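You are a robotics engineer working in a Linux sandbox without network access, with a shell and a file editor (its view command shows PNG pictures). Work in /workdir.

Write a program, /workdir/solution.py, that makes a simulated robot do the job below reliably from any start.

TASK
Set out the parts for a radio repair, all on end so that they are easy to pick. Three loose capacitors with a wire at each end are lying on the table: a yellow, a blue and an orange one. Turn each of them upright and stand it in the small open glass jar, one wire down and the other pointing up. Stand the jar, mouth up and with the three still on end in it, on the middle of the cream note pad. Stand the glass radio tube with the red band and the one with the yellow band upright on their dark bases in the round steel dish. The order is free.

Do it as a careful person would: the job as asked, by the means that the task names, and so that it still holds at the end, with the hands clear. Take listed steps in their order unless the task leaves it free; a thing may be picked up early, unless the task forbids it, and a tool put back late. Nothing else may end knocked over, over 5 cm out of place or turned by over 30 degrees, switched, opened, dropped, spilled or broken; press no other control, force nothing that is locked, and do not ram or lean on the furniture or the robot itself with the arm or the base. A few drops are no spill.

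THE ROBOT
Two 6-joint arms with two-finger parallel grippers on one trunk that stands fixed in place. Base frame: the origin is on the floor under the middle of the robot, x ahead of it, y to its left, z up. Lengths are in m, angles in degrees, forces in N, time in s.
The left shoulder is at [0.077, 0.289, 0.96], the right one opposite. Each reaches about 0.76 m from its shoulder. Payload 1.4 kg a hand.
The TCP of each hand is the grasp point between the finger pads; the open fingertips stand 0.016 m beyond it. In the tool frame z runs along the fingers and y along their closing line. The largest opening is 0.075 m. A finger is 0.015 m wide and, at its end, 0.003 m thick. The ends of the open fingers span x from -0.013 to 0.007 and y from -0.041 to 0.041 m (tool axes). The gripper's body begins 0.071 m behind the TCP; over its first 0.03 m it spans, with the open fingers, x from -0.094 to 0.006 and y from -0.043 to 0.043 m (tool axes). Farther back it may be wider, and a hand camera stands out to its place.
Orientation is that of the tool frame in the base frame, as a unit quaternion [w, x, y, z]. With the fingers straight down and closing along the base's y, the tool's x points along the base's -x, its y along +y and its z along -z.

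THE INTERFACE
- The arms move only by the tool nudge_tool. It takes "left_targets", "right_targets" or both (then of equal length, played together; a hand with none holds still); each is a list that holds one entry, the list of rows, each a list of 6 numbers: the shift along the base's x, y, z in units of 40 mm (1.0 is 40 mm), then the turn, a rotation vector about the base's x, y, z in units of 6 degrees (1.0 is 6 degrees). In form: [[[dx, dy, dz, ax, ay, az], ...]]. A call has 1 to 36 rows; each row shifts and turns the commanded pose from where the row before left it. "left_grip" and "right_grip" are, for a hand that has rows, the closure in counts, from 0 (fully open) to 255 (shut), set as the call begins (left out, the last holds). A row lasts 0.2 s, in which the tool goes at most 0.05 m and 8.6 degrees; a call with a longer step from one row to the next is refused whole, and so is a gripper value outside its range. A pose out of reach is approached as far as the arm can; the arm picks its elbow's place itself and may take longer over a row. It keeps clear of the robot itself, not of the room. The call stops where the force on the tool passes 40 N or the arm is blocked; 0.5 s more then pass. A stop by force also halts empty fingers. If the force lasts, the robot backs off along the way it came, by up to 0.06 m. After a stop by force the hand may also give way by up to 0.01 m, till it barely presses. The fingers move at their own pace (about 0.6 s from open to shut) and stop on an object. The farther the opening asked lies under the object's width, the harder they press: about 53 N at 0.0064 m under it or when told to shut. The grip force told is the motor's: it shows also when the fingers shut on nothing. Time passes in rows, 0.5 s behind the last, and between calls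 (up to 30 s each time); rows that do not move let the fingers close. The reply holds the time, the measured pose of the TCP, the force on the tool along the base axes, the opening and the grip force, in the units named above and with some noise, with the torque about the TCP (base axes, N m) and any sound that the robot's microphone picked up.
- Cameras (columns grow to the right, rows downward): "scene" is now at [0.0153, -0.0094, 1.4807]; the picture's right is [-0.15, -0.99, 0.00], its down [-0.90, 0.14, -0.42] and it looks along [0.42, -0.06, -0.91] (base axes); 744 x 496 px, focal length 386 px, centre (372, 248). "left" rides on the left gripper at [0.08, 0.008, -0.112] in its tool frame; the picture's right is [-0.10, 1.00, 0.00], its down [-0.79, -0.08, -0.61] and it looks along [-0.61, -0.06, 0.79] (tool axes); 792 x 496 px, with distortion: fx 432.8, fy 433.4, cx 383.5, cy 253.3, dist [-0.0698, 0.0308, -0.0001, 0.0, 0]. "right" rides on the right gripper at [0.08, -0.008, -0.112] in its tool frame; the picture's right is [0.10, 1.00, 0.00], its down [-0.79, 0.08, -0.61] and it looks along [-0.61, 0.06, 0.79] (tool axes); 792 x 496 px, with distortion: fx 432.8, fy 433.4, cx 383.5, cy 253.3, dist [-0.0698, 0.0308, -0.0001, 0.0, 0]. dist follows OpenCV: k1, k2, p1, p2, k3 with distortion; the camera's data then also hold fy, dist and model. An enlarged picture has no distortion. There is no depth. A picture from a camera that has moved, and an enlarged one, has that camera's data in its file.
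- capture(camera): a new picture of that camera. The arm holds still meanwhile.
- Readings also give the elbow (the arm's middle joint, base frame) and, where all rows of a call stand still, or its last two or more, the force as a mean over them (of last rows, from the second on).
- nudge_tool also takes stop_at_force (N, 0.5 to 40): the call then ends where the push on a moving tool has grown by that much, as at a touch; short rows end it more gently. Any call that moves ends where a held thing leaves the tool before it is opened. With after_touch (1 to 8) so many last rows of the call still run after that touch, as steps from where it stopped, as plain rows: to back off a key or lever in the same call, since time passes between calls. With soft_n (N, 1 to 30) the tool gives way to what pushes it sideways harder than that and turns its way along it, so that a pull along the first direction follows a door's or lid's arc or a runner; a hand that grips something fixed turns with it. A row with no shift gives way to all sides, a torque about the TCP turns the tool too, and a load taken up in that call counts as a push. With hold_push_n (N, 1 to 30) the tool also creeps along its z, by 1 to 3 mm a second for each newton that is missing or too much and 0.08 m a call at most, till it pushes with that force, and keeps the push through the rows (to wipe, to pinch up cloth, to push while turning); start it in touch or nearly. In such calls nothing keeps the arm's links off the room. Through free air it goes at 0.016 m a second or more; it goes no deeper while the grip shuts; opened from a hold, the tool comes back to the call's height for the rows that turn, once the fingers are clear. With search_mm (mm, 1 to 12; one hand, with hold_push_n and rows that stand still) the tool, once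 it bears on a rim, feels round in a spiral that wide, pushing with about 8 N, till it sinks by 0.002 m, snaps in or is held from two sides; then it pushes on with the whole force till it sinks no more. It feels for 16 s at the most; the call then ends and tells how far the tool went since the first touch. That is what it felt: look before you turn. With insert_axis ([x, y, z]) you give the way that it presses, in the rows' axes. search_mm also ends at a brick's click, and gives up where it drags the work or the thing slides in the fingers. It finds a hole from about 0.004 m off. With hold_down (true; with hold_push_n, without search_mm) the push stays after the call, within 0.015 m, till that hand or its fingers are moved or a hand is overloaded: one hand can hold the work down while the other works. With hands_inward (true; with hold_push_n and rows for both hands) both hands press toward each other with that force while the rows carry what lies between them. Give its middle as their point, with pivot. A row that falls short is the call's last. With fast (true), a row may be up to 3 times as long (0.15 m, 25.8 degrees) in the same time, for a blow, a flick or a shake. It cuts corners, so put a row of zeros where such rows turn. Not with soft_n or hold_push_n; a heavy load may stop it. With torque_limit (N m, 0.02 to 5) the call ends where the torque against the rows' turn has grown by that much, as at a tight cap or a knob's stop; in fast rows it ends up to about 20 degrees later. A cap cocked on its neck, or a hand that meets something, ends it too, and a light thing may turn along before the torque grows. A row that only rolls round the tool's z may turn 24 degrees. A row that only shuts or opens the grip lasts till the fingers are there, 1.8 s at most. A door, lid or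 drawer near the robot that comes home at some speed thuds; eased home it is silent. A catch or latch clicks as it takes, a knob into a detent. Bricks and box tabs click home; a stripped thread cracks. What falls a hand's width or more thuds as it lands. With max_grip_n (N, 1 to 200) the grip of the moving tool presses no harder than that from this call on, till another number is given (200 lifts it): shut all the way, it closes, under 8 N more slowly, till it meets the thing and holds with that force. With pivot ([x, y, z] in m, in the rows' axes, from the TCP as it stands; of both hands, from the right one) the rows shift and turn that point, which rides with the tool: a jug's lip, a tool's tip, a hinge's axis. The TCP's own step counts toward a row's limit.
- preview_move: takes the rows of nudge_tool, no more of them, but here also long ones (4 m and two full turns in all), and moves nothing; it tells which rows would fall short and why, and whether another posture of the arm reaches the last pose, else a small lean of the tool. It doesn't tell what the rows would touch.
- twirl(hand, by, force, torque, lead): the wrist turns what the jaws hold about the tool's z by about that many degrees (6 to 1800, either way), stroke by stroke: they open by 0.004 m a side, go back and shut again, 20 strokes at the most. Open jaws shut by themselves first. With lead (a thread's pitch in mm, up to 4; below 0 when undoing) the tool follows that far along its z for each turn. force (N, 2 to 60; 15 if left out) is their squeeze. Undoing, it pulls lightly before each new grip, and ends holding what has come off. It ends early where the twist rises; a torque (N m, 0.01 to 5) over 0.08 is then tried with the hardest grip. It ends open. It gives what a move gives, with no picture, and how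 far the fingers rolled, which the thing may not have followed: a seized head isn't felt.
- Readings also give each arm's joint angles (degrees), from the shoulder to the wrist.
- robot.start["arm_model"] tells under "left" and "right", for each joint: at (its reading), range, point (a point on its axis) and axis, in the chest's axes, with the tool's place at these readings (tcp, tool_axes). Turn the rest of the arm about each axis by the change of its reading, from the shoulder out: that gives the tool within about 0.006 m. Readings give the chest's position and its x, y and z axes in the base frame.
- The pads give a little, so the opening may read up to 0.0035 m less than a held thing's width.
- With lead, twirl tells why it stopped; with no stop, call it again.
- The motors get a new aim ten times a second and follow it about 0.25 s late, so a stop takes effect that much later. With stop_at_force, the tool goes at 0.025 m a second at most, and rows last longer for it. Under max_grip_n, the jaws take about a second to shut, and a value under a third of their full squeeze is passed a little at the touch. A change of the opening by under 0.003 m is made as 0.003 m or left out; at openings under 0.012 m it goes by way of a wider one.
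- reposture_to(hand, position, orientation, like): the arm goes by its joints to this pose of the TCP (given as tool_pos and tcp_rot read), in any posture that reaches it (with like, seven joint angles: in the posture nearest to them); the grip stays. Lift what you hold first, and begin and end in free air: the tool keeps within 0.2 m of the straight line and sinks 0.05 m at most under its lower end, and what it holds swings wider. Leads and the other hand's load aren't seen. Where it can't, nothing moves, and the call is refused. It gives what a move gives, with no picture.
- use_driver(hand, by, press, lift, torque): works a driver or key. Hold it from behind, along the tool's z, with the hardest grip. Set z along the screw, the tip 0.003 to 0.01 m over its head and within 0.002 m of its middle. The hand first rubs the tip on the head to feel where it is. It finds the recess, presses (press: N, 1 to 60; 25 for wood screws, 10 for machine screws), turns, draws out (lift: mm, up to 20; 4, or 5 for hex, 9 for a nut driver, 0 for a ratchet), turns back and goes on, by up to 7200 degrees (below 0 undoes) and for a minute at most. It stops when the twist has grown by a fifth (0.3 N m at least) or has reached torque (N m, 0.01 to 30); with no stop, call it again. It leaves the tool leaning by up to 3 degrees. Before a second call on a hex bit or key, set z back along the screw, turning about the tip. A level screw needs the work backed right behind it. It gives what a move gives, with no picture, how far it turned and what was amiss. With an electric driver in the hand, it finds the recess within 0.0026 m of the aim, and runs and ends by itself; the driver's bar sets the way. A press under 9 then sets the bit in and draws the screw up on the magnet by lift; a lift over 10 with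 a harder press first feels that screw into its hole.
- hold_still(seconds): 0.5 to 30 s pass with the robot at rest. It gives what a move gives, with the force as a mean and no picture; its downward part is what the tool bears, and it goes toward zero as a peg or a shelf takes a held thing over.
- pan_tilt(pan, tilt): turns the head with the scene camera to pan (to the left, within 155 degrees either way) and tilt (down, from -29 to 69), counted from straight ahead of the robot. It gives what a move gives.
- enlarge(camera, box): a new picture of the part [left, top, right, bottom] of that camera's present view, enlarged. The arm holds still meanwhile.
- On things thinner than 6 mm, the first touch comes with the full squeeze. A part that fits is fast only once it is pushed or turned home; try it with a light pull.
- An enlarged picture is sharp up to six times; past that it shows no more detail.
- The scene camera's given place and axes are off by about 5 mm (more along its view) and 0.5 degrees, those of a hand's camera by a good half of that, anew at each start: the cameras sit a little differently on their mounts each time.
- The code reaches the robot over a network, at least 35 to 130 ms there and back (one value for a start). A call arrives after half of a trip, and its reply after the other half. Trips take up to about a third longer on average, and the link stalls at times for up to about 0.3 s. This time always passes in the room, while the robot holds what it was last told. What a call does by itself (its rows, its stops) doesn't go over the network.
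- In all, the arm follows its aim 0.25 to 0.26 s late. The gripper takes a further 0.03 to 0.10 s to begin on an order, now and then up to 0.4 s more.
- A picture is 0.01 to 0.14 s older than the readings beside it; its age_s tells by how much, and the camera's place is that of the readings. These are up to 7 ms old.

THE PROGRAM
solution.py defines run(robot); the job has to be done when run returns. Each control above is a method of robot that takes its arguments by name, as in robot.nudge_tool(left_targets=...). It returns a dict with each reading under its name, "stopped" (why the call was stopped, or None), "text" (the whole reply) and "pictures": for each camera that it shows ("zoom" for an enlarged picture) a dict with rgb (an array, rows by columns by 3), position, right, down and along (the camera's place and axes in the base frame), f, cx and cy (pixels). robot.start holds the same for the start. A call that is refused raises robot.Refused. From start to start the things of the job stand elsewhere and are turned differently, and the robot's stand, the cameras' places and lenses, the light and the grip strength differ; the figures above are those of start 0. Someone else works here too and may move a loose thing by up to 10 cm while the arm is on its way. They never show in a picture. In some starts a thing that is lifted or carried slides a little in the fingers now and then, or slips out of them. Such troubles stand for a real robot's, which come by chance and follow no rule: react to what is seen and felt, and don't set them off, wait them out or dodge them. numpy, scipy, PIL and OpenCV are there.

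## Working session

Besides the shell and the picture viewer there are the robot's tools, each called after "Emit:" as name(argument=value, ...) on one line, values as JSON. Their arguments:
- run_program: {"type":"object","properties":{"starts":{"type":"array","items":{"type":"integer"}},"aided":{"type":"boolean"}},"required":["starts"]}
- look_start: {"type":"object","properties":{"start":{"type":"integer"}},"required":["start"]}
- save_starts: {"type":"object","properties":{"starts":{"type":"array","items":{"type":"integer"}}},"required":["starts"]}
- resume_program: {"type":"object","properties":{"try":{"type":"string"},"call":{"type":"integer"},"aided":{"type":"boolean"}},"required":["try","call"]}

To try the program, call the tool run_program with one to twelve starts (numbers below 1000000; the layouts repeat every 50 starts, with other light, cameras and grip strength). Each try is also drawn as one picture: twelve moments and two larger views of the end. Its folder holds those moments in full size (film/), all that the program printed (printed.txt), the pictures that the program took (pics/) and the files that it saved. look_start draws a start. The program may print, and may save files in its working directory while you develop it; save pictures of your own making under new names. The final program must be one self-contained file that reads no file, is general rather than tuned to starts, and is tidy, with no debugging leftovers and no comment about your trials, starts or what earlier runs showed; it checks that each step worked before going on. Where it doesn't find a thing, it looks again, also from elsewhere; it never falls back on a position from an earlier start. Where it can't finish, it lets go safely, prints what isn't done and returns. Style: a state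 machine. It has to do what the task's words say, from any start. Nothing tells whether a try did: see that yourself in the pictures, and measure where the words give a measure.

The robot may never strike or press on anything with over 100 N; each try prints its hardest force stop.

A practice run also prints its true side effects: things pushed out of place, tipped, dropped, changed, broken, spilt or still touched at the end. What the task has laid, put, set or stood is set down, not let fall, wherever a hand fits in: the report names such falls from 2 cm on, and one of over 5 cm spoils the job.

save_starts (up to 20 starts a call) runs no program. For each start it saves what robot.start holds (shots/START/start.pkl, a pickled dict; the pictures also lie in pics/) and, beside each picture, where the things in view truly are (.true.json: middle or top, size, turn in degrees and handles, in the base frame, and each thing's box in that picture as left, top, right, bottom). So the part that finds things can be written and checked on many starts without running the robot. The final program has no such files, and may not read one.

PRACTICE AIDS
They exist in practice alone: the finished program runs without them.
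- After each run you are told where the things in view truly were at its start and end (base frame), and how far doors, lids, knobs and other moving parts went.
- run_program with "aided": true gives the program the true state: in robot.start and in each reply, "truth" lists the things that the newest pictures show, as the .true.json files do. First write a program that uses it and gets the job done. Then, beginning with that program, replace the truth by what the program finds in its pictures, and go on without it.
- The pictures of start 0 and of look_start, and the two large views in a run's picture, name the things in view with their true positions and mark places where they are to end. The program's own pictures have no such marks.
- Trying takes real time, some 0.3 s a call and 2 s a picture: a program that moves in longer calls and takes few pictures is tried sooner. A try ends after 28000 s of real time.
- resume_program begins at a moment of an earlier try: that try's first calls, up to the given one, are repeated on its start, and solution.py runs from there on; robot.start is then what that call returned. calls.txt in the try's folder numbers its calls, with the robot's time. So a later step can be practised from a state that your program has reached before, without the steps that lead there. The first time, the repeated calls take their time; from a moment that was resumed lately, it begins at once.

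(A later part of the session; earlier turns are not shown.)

```bash
cd /workdir && sed -n 520,1080p solution.py
```

```text
    """One picture from two enlargements that lie side by side, at the exposure of the darker."""
    ratio = np.median(left["rgb"][:, -3:].mean(axis=(1, 2)) / (right["rgb"][:, :3].mean(axis=(1, 2)) + 1e-3))
    parts = [left["rgb"] * min(1.0, 1 / ratio), right["rgb"] * min(1.0, ratio)]
    return {**left, "rgb": np.hstack(parts)}


def white_of(pictures):
    """A camera's colour cast, from the bright and plain pixels of its pictures."""
    pixels = np.vstack([cv2.blur(picture["rgb"], (3, 3))[::4, ::4].reshape(-1, 3) for picture in pictures])
    pixels = pixels[pixels.max(axis=1) < 248].astype(float)
    bright = pixels[pixels[:, 1] >= np.percentile(pixels[:, 1], 75)]
    casts = bright / bright[:, 1:2]
    near = np.abs(casts - np.median(casts, axis=0)).max(axis=1) < 0.03
    return casts[near].mean(axis=0)


# ---------------------------------------------------------------- the estimate

@dataclass(frozen=True)
class Posture:
    """Joint angles as read, and the side (-1 to 1) of each joint's play that they lie on."""
    q: np.ndarray
    play: np.ndarray = 0.0


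def cross_matrix(v):
    return np.array([[0, -v[2], v[1]], [v[2], 0, -v[0]], [-v[1], v[0], 0]])


def carried(rate, lever):
    """The twist of a point of a rigid body, from that of a point `lever` before it."""
    return np.vstack([rate[:3] - cross_matrix(lever) @ rate[3:], rate[3:]])


class World:
    """A Kalman filter over the poses of the things and the errors of arms and cameras."""

    DRIFT = DEG * np.array([0.05, 0.08, 0.08, 0.12, 0.12, 0.12])
    DRIFT_WAY = 40 * DEG
    # The spread of an arm's errors: five kinds for each joint, its base's place, its camera's mount.
    ARM_ERRORS = {
        "zero": DEG * np.array([0.7, 0.7, 0.7, 2.5, 2.0, 2.7]),
        "sag": DEG * np.array([0.0, 0.6, 0.6, 1.0, 1.0, 0.0]),
        "lash": DEG * np.array([0.0, 0.0, 0.0, 0.2, 0.2, 0.0]),
        "play": DEG * np.array([0.12, 0.04, 0.04, 0.05, 0.05, 0.1]),
        "drift": DRIFT,
        "base": MM * np.array([11.0, 5.0, 6.0]),
        "mount": np.r_[2 * MM, 2 * MM, 3 * MM, np.full(3, 0.35 * DEG)],
    }
    HEAD_ERROR = np.r_[5 * MM, 5 * MM, 10 * MM, np.full(3, 0.6 * DEG)]

    def __init__(self, chains, mounts, things):
        self.chains, self.mounts, self.things = chains, mounts, things
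        sizes = {"head": 6, **{thing: 6 for thing in things}}
        sizes.update({(side, name): len(spread) for side in SIDES for name, spread in self.ARM_ERRORS.items()})
        ends = np.cumsum(list(sizes.values()))
        self.blocks = {key: slice(end - size, end) for (key, size), end in zip(sizes.items(), ends)}
        self.x, self.P = np.zeros(ends[-1]), np.zeros((ends[-1], ends[-1]))
        self.last_q = {side: chains[side].at for side in SIDES}
        self._reset("head", 0.0, np.diag(self.HEAD_ERROR))
        for side in SIDES:
            self.forget_arm(side)

    def __getitem__(self, key):
        return self.x[self.blocks[key]]

    def _reset(self, key, value, root):
        block = self.blocks[key]
        self.x[block] = value
        self.P[block, :] = self.P[:, block] = 0.0
        self.P[block, block] = root @ root.T

    def forget_arm(self, side):
        for name, spread in self.ARM_ERRORS.items():
            self._reset((side, name), 0.0, np.diag(spread))

    def put(self, thing, pose, spread, axes=np.eye(3), holder=None):
        """Starts a thing's estimate anew; `spread` is its doubt along and about the axes."""
        thing.frame, thing.holder = pose.R, holder
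        self._reset(thing, np.r_[pose.p, 0, 0, 0], np.kron(np.eye(2), axes) * spread)

    def loosen(self, key, spread):
        block = self.blocks[key]
        self.P[block, block] += np.diag(np.square(spread))

    def pose(self, thing):
        """A thing's pose on the bench or, while it is held, in the tool frame."""
        return Pose(self[thing][:3].copy(), turn(self[thing][3:]) @ thing.frame)

    # -- arms and cameras

    def _joint_terms(self, side, posture):
        tool, _, jacobian = self.chains[side].forward(posture.q)
        weight_at = tool.R @ [-0.03, 0.0, -0.09]
        load = -carried(jacobian, weight_at)[2] / 0.3
        return {"zero": np.ones(6), "sag": load, "lash": np.tanh(load / 0.03), "play": posture.play,
                "drift": np.ones(6)}

    def _joint_errors(self, side, terms):
        return sum(term * self[side, name] for name, term in terms.items())

    def tool_and_rate(self, side, posture):
        """Where the tool truly is, and how that changes with the state."""
        terms = self._joint_terms(side, posture)
        pose, _, jacobian = self.chains[side].forward(posture.q + self._joint_errors(side, terms))
        rate = np.zeros((6, len(self.x)))
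        for name, term in terms.items():
            rate[:, self.blocks[side, name]] = jacobian * term
        rate[:3, self.blocks[side, "base"]] = np.eye(3)
        return pose.shifted(self[side, "base"]), rate

    def tool(self, side, posture):
        return self.tool_and_rate(side, posture)[0]

    def joints_for(self, side, pose, play=0.0):
        """The readings at which the tool truly has this pose, or None."""
        q = self.chains[side].inverse(pose.shifted(-self[side, "base"]))
        if q is None:
            return None
        return q - self._joint_errors(side, self._joint_terms(side, Posture(q - self[side, "zero"], play)))

    def camera(self, view):
        """Where a view's camera truly was, and how that changes with the state."""
        if view.side is None:
            key, given, rate = "head", view.camera, np.zeros((6, len(self.x)))
        else:
            tool, rate = self.tool_and_rate(view.side, view.posture)
            key, given = (view.side, "mount"), tool @ self.mounts[view.side]
            rate = carried(rate, given.p - tool.p)
        rate[:, self.blocks[key]] = np.kron(np.eye(2), given.R)
        return given @ Pose(self[key][:3], turn(self[key][3:])), rate

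    def drift(self, side, q):
        """What the arm's model leaves out changes with the posture."""
        keep = np.exp(-np.linalg.norm(q - self.last_q[side]) / self.DRIFT_WAY - 0.02)
        block = self.blocks[side, "drift"]
        self.x[block] *= keep
        self.P[block, :] *= keep
        self.P[:, block] *= keep
        self.P[block, block] += np.diag(self.DRIFT ** 2) * (1 - keep ** 2)
        self.last_q[side] = q

    def correct(self, prior, residuals, rates, noise):
        """One step of the iterated filter; returns how unlikely the prior makes the new state."""
        x, P = prior
        inverse = np.linalg.inv(rates @ P @ rates.T + noise)
        pull = rates.T @ inverse @ (residuals + rates @ (self.x - x))
        self.x = x + P @ pull
        self.P = P - P @ rates.T @ inverse @ rates @ P
        self.P = (self.P + self.P.T) / 2
        return pull @ P @ pull

    def snapshot(self):
        return self.x.copy(), self.P.copy()

    def restore(self, snapshot):
        self.x, self.P = (part.copy() for part in snapshot)


class Sighting:
    """Matches the things of the world with one view, and corrects the world by it."""

    GOOD, GOOD_IN_HAND = 0.5, 0.3
    SURPRISING = 25
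    SLIDE = np.r_[4 * MM, 0.8 * MM, 4 * MM, 1.5 * DEG, 6 * DEG, 1.5 * DEG]

    def __init__(self, world, view, wanted=()):
        self.world, self.view, self.wanted = world, view, wanted
        self.surprise = 0.0
        self.refresh()

    def refresh(self):
        """Takes up the present estimate."""
        self.camera, self.camera_rate = self.world.camera(self.view)
        if self.view.side:
            self.tool, self.tool_rate = self.world.tool_and_rate(self.view.side, self.view.posture)
        self.screens = {thing: self._placed(thing)[0].inverse() for thing in self.world.things
                        if thing.frame is not None and thing.holder in (None, self.view.side)}

    def _placed(self, thing):
        """A thing's pose and its rate; None stands for the gripper itself."""
        if thing is None:
            return self.tool, self.tool_rate
        pose, rate, axes = self.world.pose(thing), np.zeros_like(self.camera_rate), np.eye(3)
        if thing.holder:
            rate, axes = carried(self.tool_rate, self.tool.R @ pose.p), self.tool.R
            pose = self.tool @ pose
        rate[:, self.world.blocks[thing]] = np.kron(np.eye(2), axes)
        return pose, rate

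    def _hidden(self, thing, points):
        """Which of a thing's points lie behind another thing or behind the gripper."""
        hidden = np.zeros(len(points), bool)
        for other, to_other in self.screens.items():
            if other is not thing:
                hidden |= other.hides(to_other.apply(self.camera.p), to_other.apply(points))
        if not self.view.side:
            return hidden
        to_tool, width = self.tool.inverse(), self.view.width
        eye, points = to_tool.apply(self.camera.p), to_tool.apply(points)
        hidden |= HAND_SOLIDS[0].hides(eye, points, 3 * MM)
        for side in (-1, 1):
            hidden |= FINGER_SOLID.hides(from_finger(eye, side, width), from_finger(points, side, width), MM)
        return hidden

    def marks(self, thing, pose):
        if thing is None:
            features = [Feature("outline", "dark", 0.2, on_finger(FINGERTIP, side, self.view.width))
                        for side in (-1, 1)]
            hidden = lambda points: points[:, 2] < -3 * MM
        else:
            features = thing.features
            hidden = lambda points: self._hidden(thing, pose.apply(points))
        traced = (self.view.trace(feature, self.camera.inverse() @ pose, hidden) for feature in features)
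        return [marks for marks in traced if marks is not None]

    def _pixel_rates(self, points, pose, rate):
        """How the pixels of a thing's points change with the state."""
        places = pose.apply(points)
        x, y, z = self.camera.inverse().apply(places).T
        zero = np.zeros(len(z))
        by_place = np.stack([np.column_stack([1 / z, zero, -x / z ** 2]),
                             np.column_stack([zero, 1 / z, -y / z ** 2])], axis=1)
        by_place = self.view.focal[0] * by_place @ self.camera.R.T
        return (by_place @ (rate[:3] - self.camera_rate[:3])
                + np.cross((places - pose.p)[:, None], by_place) @ rate[3:]
                - np.cross((places - self.camera.p)[:, None], by_place) @ self.camera_rate[3:])

    def best_shift(self, traced, shifts, costs=0.0, slack=2.5):
        """The shift at which the telling marks fit best, and how well."""
        fits = [np.clip(self.view.response(marks, shifts, slack), -0.5, 1.2).mean(axis=0) * marks.share
                for marks in traced if marks.feature.telling]
        scores = np.sum(fits, axis=0) / share_of(traced)
        best = np.argmax(scores - costs)
        return shifts[best], scores[best]

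    def search(self, thing):
        """Looks for a thing as far around its expected place as the doubt reaches.

        Too little of it in sight gives no verdict; of those wanted, a little will do.
        """
        pose, rate = self._placed(thing)
        traced = self.marks(thing, pose)
        if share_of(traced) < (0.05 if thing in self.wanted else 0.55):
            return None, None
        rates = self._pixel_rates(traced[0].points.mean(axis=0, keepdims=True), pose, rate)[0]
        doubt = rates @ self.world.P @ rates.T + np.eye(2) * 1.5 ** 2
        reach = np.minimum(3.5 * np.sqrt(np.diag(doubt)), 150)
        step = max(1.0, reach.max() / 60)
        shifts = np.stack(np.meshgrid(*(np.arange(-r, r, step) for r in reach)), axis=-1).reshape(-1, 2)
        distances = np.einsum("ij,jk,ik->i", shifts, np.linalg.inv(doubt), shifts)
        inside = distances < 3.5 ** 2
        return self.best_shift(traced, shifts[inside], 0.015 * distances[inside], 2.0 + step / 2)

    def fit(self, shifts, prior):
        """Fits the state to the marks of these things, each of which lies off by its shift."""
        for stage, reach in enumerate((7, 4, 3)):
            residuals, rates, noises = [], [], []
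            for thing, shift in shifts.items():
                pose, rate = self._placed(thing)
                shift = shift if stage == 0 else np.zeros(2)
                for marks in self.marks(thing, pose):
                    offsets, found = self.view.offsets(marks, shift, reach)
                    if found.sum() < 3:
                        continue
                    offsets, normals = offsets[found], marks.normals[found]
                    misfits = offsets - normals @ shift
                    misfits -= np.median(misfits)
                    common = 0.3 + marks.feature.doubt * marks.scale
                    swell = 0.0 if marks.feature.style == "line" else 2 * common
                    noises.append(np.diag(1 + (misfits / (reach / 4)) ** 2) + swell ** 2
                                  + common ** 2 * normals @ normals.T)
                    residuals.append(offsets)
                    rates.append(np.einsum("ij,ijk->ik", normals,
                                           self._pixel_rates(marks.points[found], pose, rate)))
            if residuals:
                self.surprise = self.world.correct(prior, np.concatenate(residuals), np.vstack(rates),
                                                   block_diag(*noises))
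                self.refresh()

    def follow_slide(self, thing):
        """Finds a held tube or jar anew that has slid far down, or swung about the fingers' closing line."""
        held, down = self.world.pose(thing), unit(self.tool.R[2] * [-1, 0, -1])
        pivot = held.apply(UP * GRIP_AT[thing.kind])

        def moved(slide, swing):
            return Pose(pivot + down * slide * MM, turn([0, swing * DEG, 0])) @ held.shifted(-pivot)

        def score(move):
            traced = self.marks(thing, self.tool @ moved(*move))
            fit = self.best_shift(traced, pixel_grid(8, 2), slack=2)[1] if share_of(traced) > 0.25 else 0.0
            return fit - 0.003 * np.abs(move).sum()

        unmoved = score((0, 0))
        if unmoved < self.GOOD:
            best = max(itertools.product(range(0, 31, 3), range(-30, 31, 5)), key=score)
            if score(best) > max(self.GOOD, unmoved + 0.2):
                self.world.put(thing, moved(*best), self.SLIDE / 2, holder=thing.holder)

    def _match_once(self, things):
        self.refresh()
        prior, found, missed = self.world.snapshot(), [], []
        for thing in things:
            shift, score = self.search(thing)
            if score is None:
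                continue
            if score < (self.GOOD_IN_HAND if thing is not None and thing.holder else self.GOOD):
                missed.append(thing)
                continue
            self.fit({**{other: np.zeros(2) for other in found}, thing: shift}, prior)
            found.append(thing)
        return found, missed

    def match(self, things):
        """Returns the things that were found, and those that should have been but were not."""
        side = self.view.side
        if side is None:
            return self._match_once(things)
        held = [thing for thing in things if thing is not None and thing.holder]
        self.world.drift(side, self.view.posture.q)
        for thing in held:
            self.world.loosen(thing, self.SLIDE / 8)
            if thing.kind != "capacitor":
                self.follow_slide(thing)
        before = self.world.snapshot()
        found, missed = self._match_once(things)
        if missed or self.surprise > self.SURPRISING:
            first, surprised = self.world.snapshot(), self.surprise > self.SURPRISING
            self.world.restore(before)
            self.world.loosen((side, "drift"), 6 * World.DRIFT)
            for thing in held:
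                self.world.loosen(thing, self.SLIDE)
            found_now, missed_now = self._match_once(things)
            if len(found_now) + surprised > len(found):
                return found_now, missed_now
            self.world.restore(first)
            self.refresh()
        return found, missed


# ---------------------------------------------------------------- finding things

CELL = MM
MAP_X, MAP_Y = np.arange(0.18, 0.80, CELL), np.arange(-0.66, 0.66, CELL)
FAR_EDGE = 0.74
LOW = 5 * MM


def on_map(row, column, height=0.0):
    return np.stack(np.broadcast_arrays(MAP_X[0] + row * CELL, MAP_Y[0] + column * CELL, TABLE + height), axis=-1)


def cell_of(points):
    return np.round((points[..., :2] - [MAP_X[0], MAP_Y[0]]) / CELL).clip(-5000, 5000).astype(np.int32)


def disc(radius):
    return cv2.getStructuringElement(cv2.MORPH_ELLIPSE, (2 * round(radius / CELL) + 1,) * 2)


def ring_mean(chart, radius, width, weight=np.ones_like):
    """The mean of a chart over a ring around each of its cells, weighted by the bearing."""
    span = np.arange(-int((radius + width) / CELL), int((radius + width) / CELL) + 1) * CELL
    ring = np.abs(np.hypot(span[:, None], span) - radius) < width / 2
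    kernel = ring * weight(np.arctan2(span, span[:, None])) / ring.sum()
    return cv2.filter2D(chart.astype(np.float32), -1, kernel.astype(np.float32))


def peaks(chart, count, least):
    """The places of a chart's highest peaks."""
    tops = (chart == cv2.dilate(chart, np.ones((21, 21), np.uint8))) & (chart > least)
    rows, columns = np.nonzero(tops & (MAP_X < FAR_EDGE)[:, None])
    best = np.argsort(-chart[rows, columns])[:count]
    return on_map(rows[best], columns[best])


def blobs(mask, gap, least, most):
    """The cells of each patch of a mask whose area (m^2) lies in a range, small gaps closed."""
    mask = cv2.morphologyEx(mask.astype(np.uint8), cv2.MORPH_CLOSE, disc(gap))
    _, labels, stats, _ = cv2.connectedComponentsWithStats(mask)
    for label, (left, top, width, height, area) in enumerate(stats):
        if label and least < area * CELL ** 2 < most:
            rows, columns = np.nonzero(labels[top:top + height, left:left + width] == label)
            yield on_map(rows + top, columns + left)


def standing(place, heading=0.0, height=0.0):
    return Pose(np.r_[place[:2], TABLE + height], turn(UP * heading))


def lying(place, heading, height):
    return Pose(np.r_[place[:2], TABLE + height], axes_along(level(heading), UP))


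def leaning(thing, jar, azimuth, tip=None, gap=0.0):
    """A capacitor in the jar, leaning to the rim; `tip` is its lower end's offset from the middle."""
    at_rim = level(azimuth) * (JAR_NECK - thing.width / 2 - gap)
    tip = at_rim - level(azimuth) * 5.5 * MM if tip is None else tip
    axis = unit(at_rim + UP * (JAR_HEIGHT - JAR_FLOOR) - tip)
    return Pose(jar.p + UP * JAR_FLOOR + tip + axis * WIRE_END, axes_along(axis))


class Survey:
    """Finds things anywhere in a view: colours and circles propose poses, the marks judge them."""

    SHIFTS = pixel_grid(4, 1)
    SURE = {"pad": 0.75, "dish": 0.7, "jar": 0.75, "tube": 0.68, "capacitor": 0.75}

    def __init__(self, sighting):
        self.sighting, self.view = sighting, sighting.view
        self.lookups = {}

    def chart(self, colour, height):
        """A colour field as a map of the level at this height over the bench."""
        if height not in self.lookups:
            places = on_map(np.arange(len(MAP_X))[:, None], np.arange(len(MAP_Y)), height)
            pixels = self.view.project(self.sighting.camera.inverse().apply(places)).astype(np.float32)
            self.lookups[height] = pixels, self.view.contains(pixels, 0)
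        pixels, inside = self.lookups[height]
        return self.view.sample(colour, pixels) * inside

    def edges(self, height):
        """The strength and the bearing of the change of brightness."""
        along_x, along_y = np.gradient(cv2.GaussianBlur(self.chart("grey", height), (0, 0), 0.8))
        return np.hypot(along_x, along_y), np.arctan2(along_y, along_x)

    def shade(self, clouds, height, margin):
        """The cells of the map at this height that the clouds of points cover in this view."""
        eye, mask = self.sighting.camera.p, np.zeros((len(MAP_X), len(MAP_Y)), np.uint8)
        for cloud in clouds:
            cast = eye + (cloud - eye) * (TABLE + height - eye[2]) / np.minimum(cloud[:, 2:] - eye[2], -MM)
            cv2.fillConvexPoly(mask, cv2.convexHull(cell_of(cast)[:, ::-1].copy()), 1)
        return cv2.dilate(mask, disc(margin)) > 0

    def best(self, thing, poses, slack=1.8, least=None):
        """The pose that the picture bears out best, or None, and its score."""
        winner, top = None, least or self.SURE[thing.kind]
        for pose in poses:
            traced = self.sighting.marks(thing, pose)
            if pose.p[0] > FAR_EDGE or share_of(traced) < (1.2 if thing.kind == "tube" else 0.55):
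                continue
            shift, score = self.sighting.best_shift(traced, self.SHIFTS * slack / 1.8, slack=slack)
            if score > top:
                way = self.sighting.camera.R[:, :2] @ shift / traced[0].scale
                sight = pose.p - self.sighting.camera.p
                winner, top = pose.shifted(way - sight * way[2] / sight[2]), score
        return winner, top

    def find_pad(self, thing):
        """By its full colour or, in an overexposed picture, by what is left of it."""
        return self._find_cream(thing, 0.05) or self._find_cream(thing, 0.02)

    def _find_cream(self, thing, least):
        """At each cream patch of about its size, in its middle or with one corner in common."""
        area, poses = PAD_SIZE[0] * PAD_SIZE[1], []
        for cells in blobs(self.chart("cream", LOW) > least, 2 * MM, 0.4 * area, 1.6 * area):
            centre, size, angle = cv2.minAreaRect((cells[:, :2] / MM).astype(np.float32))
            middle = standing(np.array(centre) * MM, (angle + 90 * (size[0] < size[1])) * DEG)
            spare = (np.array([max(size), min(size), 0]) * MM - PAD_SIZE) / 2
            poses += [middle.shifted(middle.R @ (spare * way)) for way in box((-1, 0, 1), (-1, 0, 1), (0,))]
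        return self.best(thing, poses)[0]

    def find_dish(self, thing):
        height, radius = DISH_RIM
        strength, bearing = self.edges(height)
        score = sum(ring_mean(np.minimum(strength, 0.03) * wave(2 * bearing), radius, 5 * MM,
                              lambda angle, wave=wave: wave(2 * angle)) for wave in (np.cos, np.sin))
        return self.best(thing, [standing(place) for place in peaks(score, 2, 0.0135)])[0]

    def _patches(self, mask, height, floor, least, most):
        """The middle of each patch of a map that lies this high over its floor, and the sight to it."""
        for cells in blobs(mask, 2 * MM, least, most):
            middle = cells.mean(axis=0) + height * UP
            sight = middle - self.sighting.camera.p
            yield middle + sight * floor(middle) / sight[2], sight

    def _fallen(self, thing, spot, along, dip=0.0):
        """The lying pose, found coarse to fine, of a thing whose axis passes near a spot so far along."""
        scale = self.view.focal[0] / np.linalg.norm(spot - self.sighting.camera.p)
        heading = 0.0
        for offs, slack in ((range(0, 360, 12), 3.5 * MM * scale), (range(-12, 13, 3), 2 * MM * scale)):
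            axes = [unit(level(heading + off * DEG) - UP * dip) for off in offs]
            pose, _ = self.best(thing, [Pose(spot - axis * along, axes_along(axis, UP)) for axis in axes],
                                slack, least=0.2)
            if pose is None:
                return []
            spot, heading = pose.apply(UP * along), heading_of(pose.axis)
        return [pose]

    def find_jar(self, thing, stood, floor):
        height, radius = JAR_RING
        olive = np.minimum(self.chart("olive", height), 0.06)
        score = ring_mean(olive, radius, 3 * MM) - np.maximum(ring_mean(olive, radius - 7 * MM, 4 * MM),
                                                              ring_mean(olive, radius + 7 * MM, 4 * MM))
        upright = self.best(thing, [stood(thing, place) for place in peaks(score, 4, 0.005)])[0]
        return self._find_fallen_jar(thing, floor) if upright is None else upright

    def _find_fallen_jar(self, thing, floor):
        """Under each thin olive arc; the glass, darker than the bench, shows which end is the foot."""
        height = thing.width / 2 + 10 * MM
        olive = (self.chart("olive", height) > 0.03).astype(np.uint8)
        thin = olive > cv2.dilate(cv2.erode(olive, disc(6 * MM)), disc(36 * MM))
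        glass = Feature("outline", "grey", -0.08, rings(thing.profile))
        whole, poses = replace(thing, features=thing.features + [glass]), []
        for arc, _ in self._patches(thin, height, floor, 90 * MM ** 2, 800 * MM ** 2):
            on_side = self._fallen(whole, arc - UP * 10 * MM, JAR_RING[0])
            on_neck = self._fallen(whole, arc - UP * 12 * MM, JAR_RING[0], dip=9 * DEG)
            poses.append(self.best(whole, on_side + on_neck, least=0.55)[0])
        return self.best(thing, filter(None, poses), least=0.68)[0]

    def find_tube(self, thing, floor):
        """Upright or lying, at each patch of the colour of the band or of the cap."""
        upright, fallen, top = [], [], thing.profile[-1, 0] - 2 * MM
        bands, caps = self.chart(thing.colour, BAND_HEIGHT) > 0.25, self.chart("yellow", top) > 0.25
        for band, sight in self._patches(bands, BAND_HEIGHT, floor, 40 * MM ** 2, 1200 * MM ** 2):
            upright += [standing(band + level(heading_of(sight)) * behind, height=floor(band))
                        for behind in (9 * MM, 14 * MM)]
            fallen += self._fallen(thing, band + sight * (thing.width / 2 - BAND_HEIGHT) / sight[2], BAND_HEIGHT)
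        for cap, _ in self._patches(caps, top, floor, 20 * MM ** 2, 200 * MM ** 2):
            upright.append(standing(cap, height=floor(cap)))
        upright, upright_score = self.best(thing, upright)
        fallen, fallen_score = self.best(thing, fallen)
        return fallen if upright is None or fallen_score > upright_score + 0.15 else upright

    def find_capacitor(self, thing, floor, taken):
        """A lying capacitor, anywhere but in front of the `taken` clouds."""
        mask = (self.chart(thing.colour, LOW) > 0.3) & ~self.shade(taken, LOW, MM)
        poses = []
        for cells in blobs(mask, 2 * MM, 110 * MM ** 2, 900 * MM ** 2):
            middle = cells.mean(axis=0)
            long_way = np.linalg.svd(cells - middle, full_matrices=False)[2][0]
            poses += [lying(middle, heading_of(long_way) + off, floor(middle) + thing.width / 2)
                      for off in (-8 * DEG, 0.0, 8 * DEG)]
        return self.best(thing, poses)[0]

    def find_in_jar(self, thing, jar):
        """A capacitor that stands on the jar's floor or, failing that, is caught higher up."""
        tips = [np.zeros(3)] + [level(way) * 13 * MM for way in np.arange(0, 360, 60) * DEG]
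        leanings = list(itertools.product(np.arange(0, 360, 20) * DEG, tips))
        caught = (leaning(thing, jar, azimuth, tip, gap).shifted(UP * raised)
                  for gap, raised in MM * np.array([(0, 9), (-3, 17)]) for azimuth, tip in leanings)
        return (self.best(thing, [leaning(thing, jar, azimuth, tip) for azimuth, tip in leanings])[0]
                or self.best(thing, caught)[0])

    def clutter(self, known):
        """Points on whatever else lies on the bench, and each cell's distance from it or the edge."""
        grey = self.chart("grey", LOW)
        bright = cv2.morphologyEx((grey > 0.7).astype(np.uint8), cv2.MORPH_OPEN, disc(8 * MM))
        outlines = cv2.findContours(bright, cv2.RETR_EXTERNAL, cv2.CHAIN_APPROX_SIMPLE)[0]
        bench = cv2.fillConvexPoly(np.zeros_like(bright), cv2.convexHull(max(outlines, key=cv2.contourArea)), 1)
        bench = cv2.erode(np.maximum.accumulate(bench, axis=0), disc(18 * MM))
        foreign = ((self.edges(LOW)[0] > 0.045) & ~self.shade(known, LOW, 10 * MM)
                   | (grey < 0.6) & ~self.shade(known, LOW, 25 * MM)) & (bench > 0)
        foreign = cv2.morphologyEx(foreign.astype(np.uint8), cv2.MORPH_CLOSE, disc(4 * MM))
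        outlines = cv2.findContours(foreign, cv2.RETR_EXTERNAL, cv2.CHAIN_APPROX_SIMPLE)[0]
        foreign = cv2.drawContours(np.zeros_like(foreign), [o for o in outlines if cv2.arcLength(o, True) > 30],
                                   -1, 1, cv2.FILLED)
        girth = cv2.dilate(cv2.distanceTransform(foreign, cv2.DIST_L2, 3), disc(8 * MM)) * CELL
        rows, columns = np.nonzero(foreign[::4, ::4])
        heights = np.clip(1.5 * girth[::4, ::4][rows, columns], 4 * MM, 32 * MM)
        room = cv2.distanceTransform(bench & (1 - foreign), cv2.DIST_L2, 3) * CELL
```

```bash
cd /workdir && sed -n 1080,1620p solution.py
```

```text
        room = cv2.distanceTransform(bench & (1 - foreign), cv2.DIST_L2, 3) * CELL
        return on_map(4 * rows, 4 * columns, heights), room


# ---------------------------------------------------------------- moving an arm

FAST, CAREFUL, GENTLE = 30 * MM, 12 * MM, 4 * MM  # the way of one row


def tool_as_read(reply, side):
    quaternion = np.roll(reply[f"{side}_tcp_rot"], -1)
    return Pose(np.array(reply[f"{side}_tool_pos"]), Rotation.from_quat(quaternion).as_matrix())


class Arm:
    """Moves one arm. Each joint is led by its friction, so that it comes to rest where it should."""

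    FRICTION = DEG * np.array([0.12, 0.6, 0.33, 0.13, 0.22, 0.2])
    STILL = [[0.0] * 6]

    def __init__(self, robot, side, chain, world):
        self.robot, self.side, self.chain, self.world = robot, side, chain, world
        self.slack = np.zeros(6)
        self._read(robot.start)

    def _read(self, reply):
        self.q = self.chain.inverse(tool_as_read(reply, self.side))
        if self.q is None:
            self.q = np.radians(reply[f"{self.side}_joint angles"])[self.chain.moving]
        self.width = reply[f"{self.side}_width"]

    @property
    def posture(self):
        return Posture(self.q, np.clip(self.slack / self.FRICTION, -1, 1))

    @property
    def pose(self):
        return self.world.tool(self.side, self.posture)

    def _nudge(self, rows, **options):
        try:
            reply = self.robot.nudge_tool(**{f"{self.side}_targets": [rows]}, **options)
        except self.robot.Refused as refusal:
            raise Setback(f"the {self.side} arm refused a move: {refusal}") from refusal
        self._read(reply)
        if reply["stopped"]:
            self.slack = np.zeros(6)
            raise Setback(f"the {self.side} arm stopped: {reply['stopped']}")

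    def _paced(self, path, step):
        """The path, resampled to rows that set off and end softly."""
        poses = [self.chain.forward(q)[0] for q in path]
        efforts = [max(np.linalg.norm(b.p - a.p), a.angle_to(b) * FAST / (5 * DEG))
                   for a, b in zip(poses, poses[1:])]
        marks = np.r_[0, np.cumsum(efforts) + 1e-9]
        count = int(marks[-1] / step) + 2
        speeds = np.minimum(np.minimum(np.arange(1, count + 1), np.arange(count, 0, -1)) / 2, 1)
        spots = np.r_[0, np.cumsum(speeds)] / speeds.sum() * marks[-1]
        return np.column_stack([np.interp(spots, marks, joint) for joint in path.T])

    def follow(self, path, step, pressing=False):
        """Goes through these joint angles; raises a Setback where it is stopped or falls short."""
        path = self._paced(np.vstack([self.q, path]), step)
        moving = np.ptp(path, axis=0) > 0.06 * DEG
        commands = [self.chain.forward(self.q + self.slack)[0]]
        for before, after in zip(path, path[1:]):
            self.slack = np.where(moving & (after != before), self.FRICTION * np.sign(after - before), self.slack)
            commands.append(self.chain.forward(after + self.slack)[0])
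        rows = [np.r_[(b.p - a.p) / (40 * MM), turn_vector(b.R @ a.R.T) / (6 * DEG)].tolist()
                for a, b in zip(commands, commands[1:])] + 2 * self.STILL
        for first in range(0, len(rows), 36):
            self._nudge(rows[first:first + 36])
        self.slack += path[-1] - self.q
        if not pressing:
            self._learn_offset()
        if np.linalg.norm(self.chain.forward(path[-1])[0].p - self.chain.forward(self.q)[0].p) > 25 * MM:
            raise Setback(f"the {self.side} arm fell short of its aim")

    def _learn_offset(self):
        """In free air, what a joint lags beyond its friction is an offset that later commands keep."""
        self.slack = np.clip(self.slack, -self.FRICTION, self.FRICTION)

    def line_to(self, pose, step, pressing=False):
        play = self.posture.play
        path = [self.world.joints_for(self.side, spot, play) for spot in self.pose.line_to(pose)]
        if any(q is None for q in path):
            raise Setback(f"the {self.side} arm cannot reach that far")
        self.follow(path, step, pressing)

    def settle_at(self, pose, step=CAREFUL, within=2 * MM):
        """Goes straight to a pose and takes out what is left of the error."""
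        for _ in range(3):
            if np.linalg.norm(self.pose.p - pose.p) < within and self.pose.angle_to(pose) < 2 * DEG:
                return
            self.line_to(pose, step)

    def feel_to(self, pose, within):
        """A short move on which something may be in the way; returns whether the hand got there."""
        way = unit(pose.p - self.pose.p)
        for beyond in (0.0, 2 * MM):
            self.line_to(pose.shifted(way * beyond), CAREFUL / 2, pressing=True)
            short = (pose.p - self.pose.p) @ way
            if short < within - MM:
                break
        if short < 3 * MM:
            self._learn_offset()
        return short < within

    def touch_down(self, pose, reach=16 * MM):
        """Lowers the hand to a pose, and on past it, until it is held up; it then presses lightly."""
        for depth in np.arange(4 * MM, reach, 3 * MM):
            self.line_to(pose.shifted(-UP * depth), GENTLE, pressing=True)
            if self.pose.p[2] - (pose.p[2] - depth) > 2.5 * MM:
                return
        raise Setback(f"the {self.side} hand felt nothing under it")

    def open_to(self, width):
        closure = int(np.clip(round(255 * (1 - width / OPEN)), 0, 255))
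        self._nudge(5 * self.STILL, **{f"{self.side}_grip": closure})

    def grip(self, force):
        self._nudge(9 * self.STILL, max_grip_n=force, **{f"{self.side}_grip": 255})


# ---------------------------------------------------------------- the bench as it is seen

class Bench:
    """Takes the pictures and keeps what is known of the things."""

    SURVEY_FOCAL = 900

    def __init__(self, robot):
        self.robot = robot
        start = robot.start
        chest = pose_from(start["chest position"], *start["chest axes"])
        self.chains = {side: Chain(start["arm_model"][side], chest) for side in SIDES}
        self.mounts = {side: tool_as_read(start, side).inverse() @ camera_of(start["pictures"][side])
                       for side in SIDES}
        self.things = things_of_the_job()
        self.capacitors, self.tubes = self.things[:3], self.things[4:6]
        self.jar, self.pad, self.dish = self.things[3], self.things[6], self.things[7]
        self.world = World(self.chains, self.mounts, self.things)
        self.samples = {side: [start["pictures"][side]] for side in SIDES}
        self.head_white = None
        self.clutter, self.room = np.zeros((0, 3)), None
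        self.missed_in_jar = []

    # -- what is known

    def pose(self, thing):
        return self.world.pose(thing)

    def on_bench(self):
        return [thing for thing in self.things if thing.frame is not None and not thing.holder]

    def cloud(self, thing):
        return self.pose(thing).apply(thing.surface)

    def stands(self, thing):
        return thing in self.on_bench() and abs(self.pose(thing).axis[2]) > 0.7

    def off_pad(self, place):
        """The shortest level way from the note pad to a place."""
        if self.pad.frame is None:
            return np.ones(3)
        pad = self.pose(self.pad)
        local = pad.inverse().apply(place) * [1, 1, 0]
        return pad.R @ (local - np.clip(local, -PAD_SIZE / 2, PAD_SIZE / 2))

    def floor(self, place):
        """The height over the bench of what a thing at this place rests on."""
        if self.dish.frame is not None and flat_distance(place, self.pose(self.dish).p) < DISH_RIM[1]:
            return DISH_FLOOR[0]
        return 0.0 if self.off_pad(place).any() else PAD_SIZE[2]

    def stood(self, thing, place):
        """The pose of a thing that stands at a place; it tilts if only its foot's side is on the pad."""
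        away, foot = self.off_pad(place), thing.profile[0, 1]
        if not 0 < np.linalg.norm(away) < foot:
            return standing(place, height=self.floor(place))
        slope = PAD_SIZE[2] / (np.linalg.norm(away) + foot)
        return Pose(standing(place, height=slope * foot).p, axes_along(UP + unit(away) * slope))

    def in_jar(self, thing):
        return (thing.kind == "capacitor" and self.stands(thing) and self.stands(self.jar)
                and flat_distance(self.pose(thing).p, self.pose(self.jar).p) < 25 * MM)

    def hangs(self, pose):
        """Whether a capacitor at this pose in the jar is caught with its lower wire clear of the floor."""
        return pose.p[2] - self.pose(self.jar).p[2] > JAR_FLOOR + WIRE_END + 5 * MM

    def riders(self, thing):
        """What goes along when this thing is moved."""
        return [other for other in self.capacitors if thing is self.jar and self.in_jar(other)]

    def rest(self, thing, pose, doubt=5 * MM):
        """Notes that a thing stands or lies at about this pose."""
        if thing.kind == "capacitor" and abs(pose.axis[2]) > 0.7:
            height, tilt = 8 * MM if self.hangs(pose) else 1.5 * MM, 6 * DEG
        elif thing.kind == "capacitor" or pose.axis[2] > 0.999:
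            height, tilt = 0.25 * MM, 0.3 * DEG
        else:
            height, tilt = 0.5 * MM, 3 * DEG
        self.world.put(thing, pose, np.r_[doubt, doubt, height, tilt, tilt, 6 * DEG])

    def settled(self, thing, pose):
        """The pose that a thing comes to when it is let go just over a level floor."""
        if abs(pose.axis[2]) > 0.7 and thing.kind != "capacitor":
            return self.stood(thing, pose.p)
        return lying(pose.p, heading_of(pose.axis), self.floor(pose.p) + thing.width / 2)

    # -- pictures

    def head_view(self):
        """The whole bench, from two enlargements of the head camera's picture."""
        scene = self.robot.start["pictures"]["scene"]
        height, width = np.array(scene["rgb"].shape[:2]) * scene["f"] / self.SURVEY_FOCAL
        tiles = [self.robot.enlarge(camera="scene", box=[left, scene["cy"] - height / 2, left + width,
                                                         scene["cy"] + height / 2])["pictures"]["zoom"]
                 for left in (scene["cx"] - width, scene["cx"])]
        if self.head_white is None:
            self.head_white = white_of(tiles)
        return Sighting(self.world, View(stitched(*tiles), self.head_white))

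    def hand_view(self, arm, wanted=()):
        picture = self.robot.capture(camera=arm.side)["pictures"][arm.side]
        if len(self.samples[arm.side]) < 5:
            self.samples[arm.side].append(picture)
        view = View(picture, white_of(self.samples[arm.side]))
        view.side, view.width, view.posture = arm.side, arm.width, arm.posture
        return Sighting(self.world, view, wanted)

    def look(self, arm, wanted=(), fingertips=False):
        """Corrects the estimate by a picture of the hand's camera; returns (found, missed)."""
        held = [thing for thing in self.things if thing.holder == arm.side]
        return self.hand_view(arm, wanted).match(self.on_bench() + held + [None] * fingertips)

    def look_into_jar(self, arm):
        """Finds anew how the capacitors lean in the jar, which shifts whenever one of them is touched."""
        for thing in self.riders(self.jar):
            self.rest(thing, self.pose(thing), 4 * MM)
        self.world.loosen(self.jar, np.r_[3 * MM, 3 * MM, 0, 0, 0, 0])
        sighting = self.hand_view(arm)
        _, missed = sighting.match(self.on_bench())
        for thing in self.riders(self.jar):
            pose = Survey(sighting).find_in_jar(thing, self.pose(self.jar)) if thing in missed else None
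            if pose is not None:
                self.rest(thing, pose)
        _, self.missed_in_jar = sighting.match(self.on_bench())

    def find(self, survey, thing):
        if thing.kind == "pad":
            return survey.find_pad(thing)
        if thing.kind == "dish":
            return survey.find_dish(thing)
        if thing.kind == "jar":
            return survey.find_jar(thing, self.stood, self.floor)
        if thing.kind == "tube":
            return survey.find_tube(thing, self.floor)
        if self.stands(self.jar):
            pose = survey.find_in_jar(thing, self.pose(self.jar))
            if pose is not None:
                return pose
        taken = [self.cloud(other) for other in self.tubes + [self.jar] if other in self.on_bench()]
        return survey.find_capacitor(thing, self.floor, taken)

    def lost(self):
        return [thing for thing in self.things if thing.frame is None]

    def search(self, sighting, things):
        """Forgets where these things were, and looks for them all over a view."""
        for thing in things:
            thing.frame = None
        for thing in reversed(self.things):
            if thing in things:
                sighting.refresh()
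                pose = self.find(Survey(sighting), thing)
                if pose is not None:
                    self.rest(thing, pose)
        sighting.match(self.on_bench())

    def survey(self, arms_away=True):
        """Looks the bench over with the head camera; returns the things that are not where they were.

        The capacitors in the jar may hide each other, so one is given up only if a hand missed it, too.
        """
        sighting = self.head_view()
        before = self.world.snapshot()
        _, missed = sighting.match(self.on_bench())
        self.world.restore(before)
        changed = self.lost() + missed + self.riders(self.jar) * (self.jar in missed)
        in_jar = {thing: self.pose(thing) for thing in self.riders(self.jar)
                  if self.jar not in missed and thing not in self.missed_in_jar}
        self.search(sighting, changed)
        for thing in set(in_jar) & set(self.lost()):
            self.rest(thing, in_jar[thing])
        if arms_away:
            self.clutter, self.room = Survey(sighting).clutter([self.cloud(thing) for thing in self.on_bench()])
        return changed


# ---------------------------------------------------------------- planning

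# How much wider than a thing the fingers stand.
GAPE = {"capacitor": 18 * MM, "tube": 30 * MM, "jar": 26 * MM}
RELEASE_GAPE = {"capacitor": 6 * MM, "tube": 16 * MM, "jar": 20 * MM}
TIGHT_GAPE = 12 * MM

# A capacitor's distance from the jar's rim on its way in, and when it is let go.
RIM_GAPS = (5.5 * MM, 3.5 * MM)
LAST_RIM_GAP = 2 * MM

OVER_ALL = TABLE + 125 * MM
OVER_JAR = 72 * MM
BACK = 45 * MM
FAR = 30 * MM


def hand_corners(width):
    return np.vstack([on_finger(FINGER, side, width) for side in (-1, 1)] + [HAND_BODY])


def lowest(pose, points):
    return pose.apply(points)[:, 2].min()


def hand_clearance(pose, width, cloud):
    """How far the gripper is from the nearest point of a cloud, up to FAR."""
    local = pose.inverse().apply(cloud)
    local = local[(np.abs(local - [0, 0, -0.1]) < [0.105 + FAR, 0.062 + FAR, 0.116 + FAR]).all(axis=1)]
    if not len(local):
        return FAR
    beside = np.column_stack([local[:, 0], np.abs(local[:, 1]) - width / 2, local[:, 2]])
    return min(FAR, FINGER_SOLID.distance(beside).min(), *(solid.distance(local).min() for solid in HAND_SOLIDS))


def thing_clearance(thing, pose, cloud):
    local = pose.inverse().apply(cloud[np.linalg.norm(cloud - pose.p, axis=1) < 0.1 + FAR])
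    local = local[np.hypot(local[:, 0], local[:, 1]) < thing.width / 2 + FAR]
    return min(FAR, thing.distance(local).min()) if len(local) else FAR


def backed(pose, distance):
    return pose.shifted(-pose.axis * distance)


def rocked(thing, held):
    """How a held thing will stand in the tool frame once it is let go.

    A jar that was taken lying leaves the hand no room over the bench, so it is set on its foot's far edge.
    """
    rock = np.clip(np.arctan2(held.axis[0], -held.axis[2]) - 34 * DEG, 0, 25 * DEG) * (thing.kind == "jar")
    edge = Pose(held.p + unit(UP - held.axis * held.axis[2]) * thing.profile[0, 1], np.eye(3))
    return edge @ Pose(np.zeros(3), turn(np.array([0, rock, 0]))) @ edge.inverse() @ held


@dataclass(frozen=True)
class Grasp:
    """A way to take a thing. On a lying one the heading counts from the way its axis points."""
    side: str
    thing: Thing
    heading: float
    tilt: float
    lean: float = 0.0
    lying: bool = False
    tight: bool = False

    @property
    def opening(self):
        return min(OPEN, self.thing.width + (TIGHT_GAPE if self.tight else GAPE[self.thing.kind]))

    def is_like(self, other):
        return ((self.side, self.thing) == (other.side, other.thing)
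                and abs(wrap(self.heading - other.heading)) < 20 * DEG)

    def held_pose(self, pose):
        """The thing's pose, a capacitor's axis pointing to the end that is to go up."""
        if self.thing.kind == "capacitor" and self.lying and np.cos(self.heading) > 0:
            return Pose(pose.p, pose.R @ np.diag([1.0, -1.0, -1.0]))
        return pose

    def tool_pose(self, pose):
        spot = self.held_pose(pose).apply(UP * GRIP_AT[self.thing.kind])
        if not self.lying:
            tool = Pose(spot, hand_axes(self.heading, self.tilt, self.lean))
            return backed(tool, 11 * MM) if self.thing.kind == "capacitor" else tool
        axes = hand_axes(heading_of(pose.axis) + self.heading, self.tilt, self.lean)
        depth = min(self.thing.width / 2, 12 * MM)
        tool = Pose(spot - axes @ [2 * MM, 0, 12 * MM], axes)
        tips = np.vstack([on_finger(FINGER[:4], side, self.thing.width) for side in (-1, 1)])
        return tool.shifted(UP * (spot[2] - depth - lowest(tool, tips)))

    def in_hand(self, tool, pose):
        """Where the thing comes to lie in the tool frame when the fingers close on it."""
        held = tool.inverse() @ self.held_pose(pose)
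        axis = unit(held.axis * [1, 0, 1])
        spot = held.apply(UP * GRIP_AT[self.thing.kind]) * [1, 0, 1]
        return Pose(spot - axis * GRIP_AT[self.thing.kind], axes_along(axis, (0, 1, 0)))


@dataclass(frozen=True)
class Placing:
    """Where the tool brings a thing, from how far along which way, and its last step in the jar."""
    tool: Pose
    rise: float
    score: float
    base: Thing
    way: np.ndarray
    to_rim: np.ndarray = None


class Planner:
    """Chooses grasps, places and paths that the arms can reach and that keep clear of all else."""

    def __init__(self, bench):
        self.bench, self.world = bench, bench.world
        self.failed_grasps, self.blocked_ways = [], []

    def cloud(self, near=None, without=()):
        parts = [self.bench.cloud(thing) for thing in self.bench.on_bench() if thing not in without]
        cloud = np.vstack([self.bench.clutter] + parts)
        return cloud if near is None else cloud[flat_distance(cloud, near) < 0.3]

    def bearing(self, side, place):
        return heading_of(place - self.bench.chains[side].points[0])

    def room(self, side, *poses):
        """How far from their limits the joints stay in these poses; below zero out of reach."""
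        least = np.inf
        for pose in poses:
            q = self.world.joints_for(side, pose)
            least = min(least, -1.0 if q is None else self.bench.chains[side].room(q))
            if least < 0:
                break
        return least

    # -- grasps

    def _grasp_choices(self, side, thing, any_way):
        """Grasps, each with a cost for how far it is from the best way to hold the thing."""
        pose = self.bench.pose(thing)
        if self.bench.in_jar(thing):
            for heading, tilt in itertools.product(np.arange(0, 360, 15) * DEG, (-30, -15, 0, 15)):
                lean = np.arctan2(pose.axis @ level(heading - 90 * DEG), pose.axis[2])
                yield Grasp(side, thing, heading, tilt * DEG, lean, tight=True), abs(tilt) / 150
            return
        if self.bench.stands(thing):
            for off, tilt in itertools.product(range(-90, 91, 15), (20, 30, 40, 48, 56)):
                yield (Grasp(side, thing, self.bearing(side, pose.p) + off * DEG, tilt * DEG),
                       abs(tilt - 32) / 60 + abs(off) / 300)
            return
        ends = (0, 180) if thing.kind == "capacitor" or any_way else (180,)
        tilts = (0, 15, 30, 45) if any_way else (35, 40, 46)
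        skews = (0, -15, 15, -28, 28) if any_way else (0, -12, 12)
        leans, tights = (0, -8, 8, -16, 16), (False, True) if any_way else (False,)
        for end, tilt, skew, lean, tight in itertools.product(ends, tilts, skews, leans, tights):
            yield (Grasp(side, thing, (end + skew) * DEG, tilt * DEG, lean * DEG, lying=True, tight=tight),
                   abs(tilt - 40) / 100 + abs(skew) / 30 + (lean / 15) ** 2 + tight)

    def grasps(self, side, thing, any_way=False):
        """The grasps that can be made, with their scores, the best first."""
        pose = self.bench.pose(thing)
        others, own = self.cloud(pose.p, [thing, self.bench.pad]), self.bench.cloud(thing)
        rated = []
        for grasp, cost in self._grasp_choices(side, thing, any_way):
            tool = grasp.tool_pose(pose)
            sweep = [tool, backed(tool, BACK / 2), backed(tool, BACK), tool.shifted(UP * 30 * MM)]
            room = self.room(side, *sweep)
            if room < 2 * DEG or lowest(tool, HAND_SOLIDS[-1].points) < TABLE + 12 * MM:
                continue
            clear = min(hand_clearance(spot, grasp.opening, others) for spot in sweep)
            cost += 0.5 * sum(grasp.is_like(other) for other in self.failed_grasps)
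            if clear > 2 * MM and hand_clearance(tool, grasp.opening, own) > 0:
                rated.append((min(clear / (12 * MM), 1.2) + min(room / (30 * DEG), 0.5) - cost, grasp))
        return sorted(rated, key=lambda pair: -pair[0])

    # -- places

    def _spun(self, side, held, place, axis, spins):
        """The reachable tool poses that bring the held thing's origin and axis there."""
        axes, from_thing = axes_along(axis, UP if abs(axis[2]) < 0.7 else (1, 0, 0)), held.inverse()
        for spin in spins:
            tool = Pose(place, axes @ turn(UP * spin * DEG)) @ from_thing
            if tool.axis[2] < -0.3:
                room = self.room(side, tool)
                if room > DEG:
                    yield tool, min(room / (30 * DEG), 0.5)

    def _set_down(self, side, thing, held, spots, base=None, rise=20 * MM):
        """The best way to set a thing down at one of the spots: (origin, axis, cost)."""
        cloud = self.cloud(spots[0][0] if base else None, [thing, self.bench.pad] + self.bench.riders(thing))
        opening, best = min(OPEN, thing.width + RELEASE_GAPE[thing.kind]), None
        for place, axis, cost in spots:
            near = cloud[flat_distance(cloud, place) < 0.3]
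            final, spins = (rocked(thing, held), range(0, 360, 15)) if abs(axis[2]) > 0.7 else (held, (90, 270))
            for tool, ease in self._spun(side, final, place, axis, spins):
                sweep = [tool, tool.shifted(UP * rise / 2), tool.shifted(UP * rise), backed(tool, BACK)]
                if self.room(side, *sweep[2:]) < 0 or lowest(tool, HAND_BODY) < TABLE + 10 * MM:
                    continue
                clear = min(thing_clearance(thing, tool @ held, near),
                            *(hand_clearance(spot, opening, near) for spot in sweep))
                score = (min(clear / (12 * MM), 1.2) + ease - cost
                         - 0.1 * abs(wrap(heading_of(tool.axis) - self.bearing(side, place))))
                if clear > 3 * MM and (best is None or score > best.score):
                    best = Placing(tool, rise, score, base, UP)
        return best

    def on_pad(self, side, thing, held):
        middle = self.bench.pose(self.bench.pad).apply(UP * PAD_SIZE[2])
        return self._set_down(side, thing, held, [(middle, UP, 0.0)], self.bench.pad)

    def in_dish(self, side, thing, held):
        middle = self.bench.pose(self.bench.dish).p + UP * DISH_FLOOR[0]
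        outward = self.bearing(side, middle)
        spots = [(middle + level(outward + off * DEG) * 27 * MM, UP, abs(off) / 400)
                 for off in range(-180, 180, 30)]
        return self._set_down(side, thing, held, spots, self.bench.dish, rise=45 * MM)

    def _ways_into_jar(self, side, thing, held, azimuths):
        """Placings with the capacitor leaning to the rim and as low as the hand fits, by azimuth."""
        jar = self.bench.jar
        place, glass = self.bench.pose(jar), self.bench.cloud(jar)
        around = self.cloud(place.p, [thing, jar, self.bench.pad] + self.bench.riders(jar))
        opening = thing.width + RELEASE_GAPE[thing.kind]
        for (index, azimuth), gap in itertools.product(enumerate(azimuths), RIM_GAPS):
            slot, to_rim = leaning(thing, place, azimuth, gap=gap), level(azimuth) * (gap - LAST_RIM_GAP)
            for tool, ease in self._spun(side, held, slot.p, slot.axis, range(0, 360, 15)):
                at_rim = tool.shifted(to_rim)
                drops = list(itertools.dropwhile(
                    lambda drop: hand_clearance(at_rim.shifted(slot.axis * drop), opening, glass) < 3 * MM,
                    np.arange(2, 13, 2) * MM))
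                if not drops or self.room(side, tool.shifted(slot.axis * OVER_JAR)) < 0:
                    continue
                low = tool.shifted(slot.axis * drops[0])
                clear = min(hand_clearance(low, opening, around),
                            lowest(low, hand_corners(opening)) - TABLE - 6 * MM)
                if clear <= 4 * MM:
                    continue
                failures = sum(abs(wrap(azimuth - heading_of(way.way))) < 30 * DEG
                               and angle_between(tool.axis, way.tool.axis) < 30 * DEG for way in self.blocked_ways)
                for drop in drops:
```

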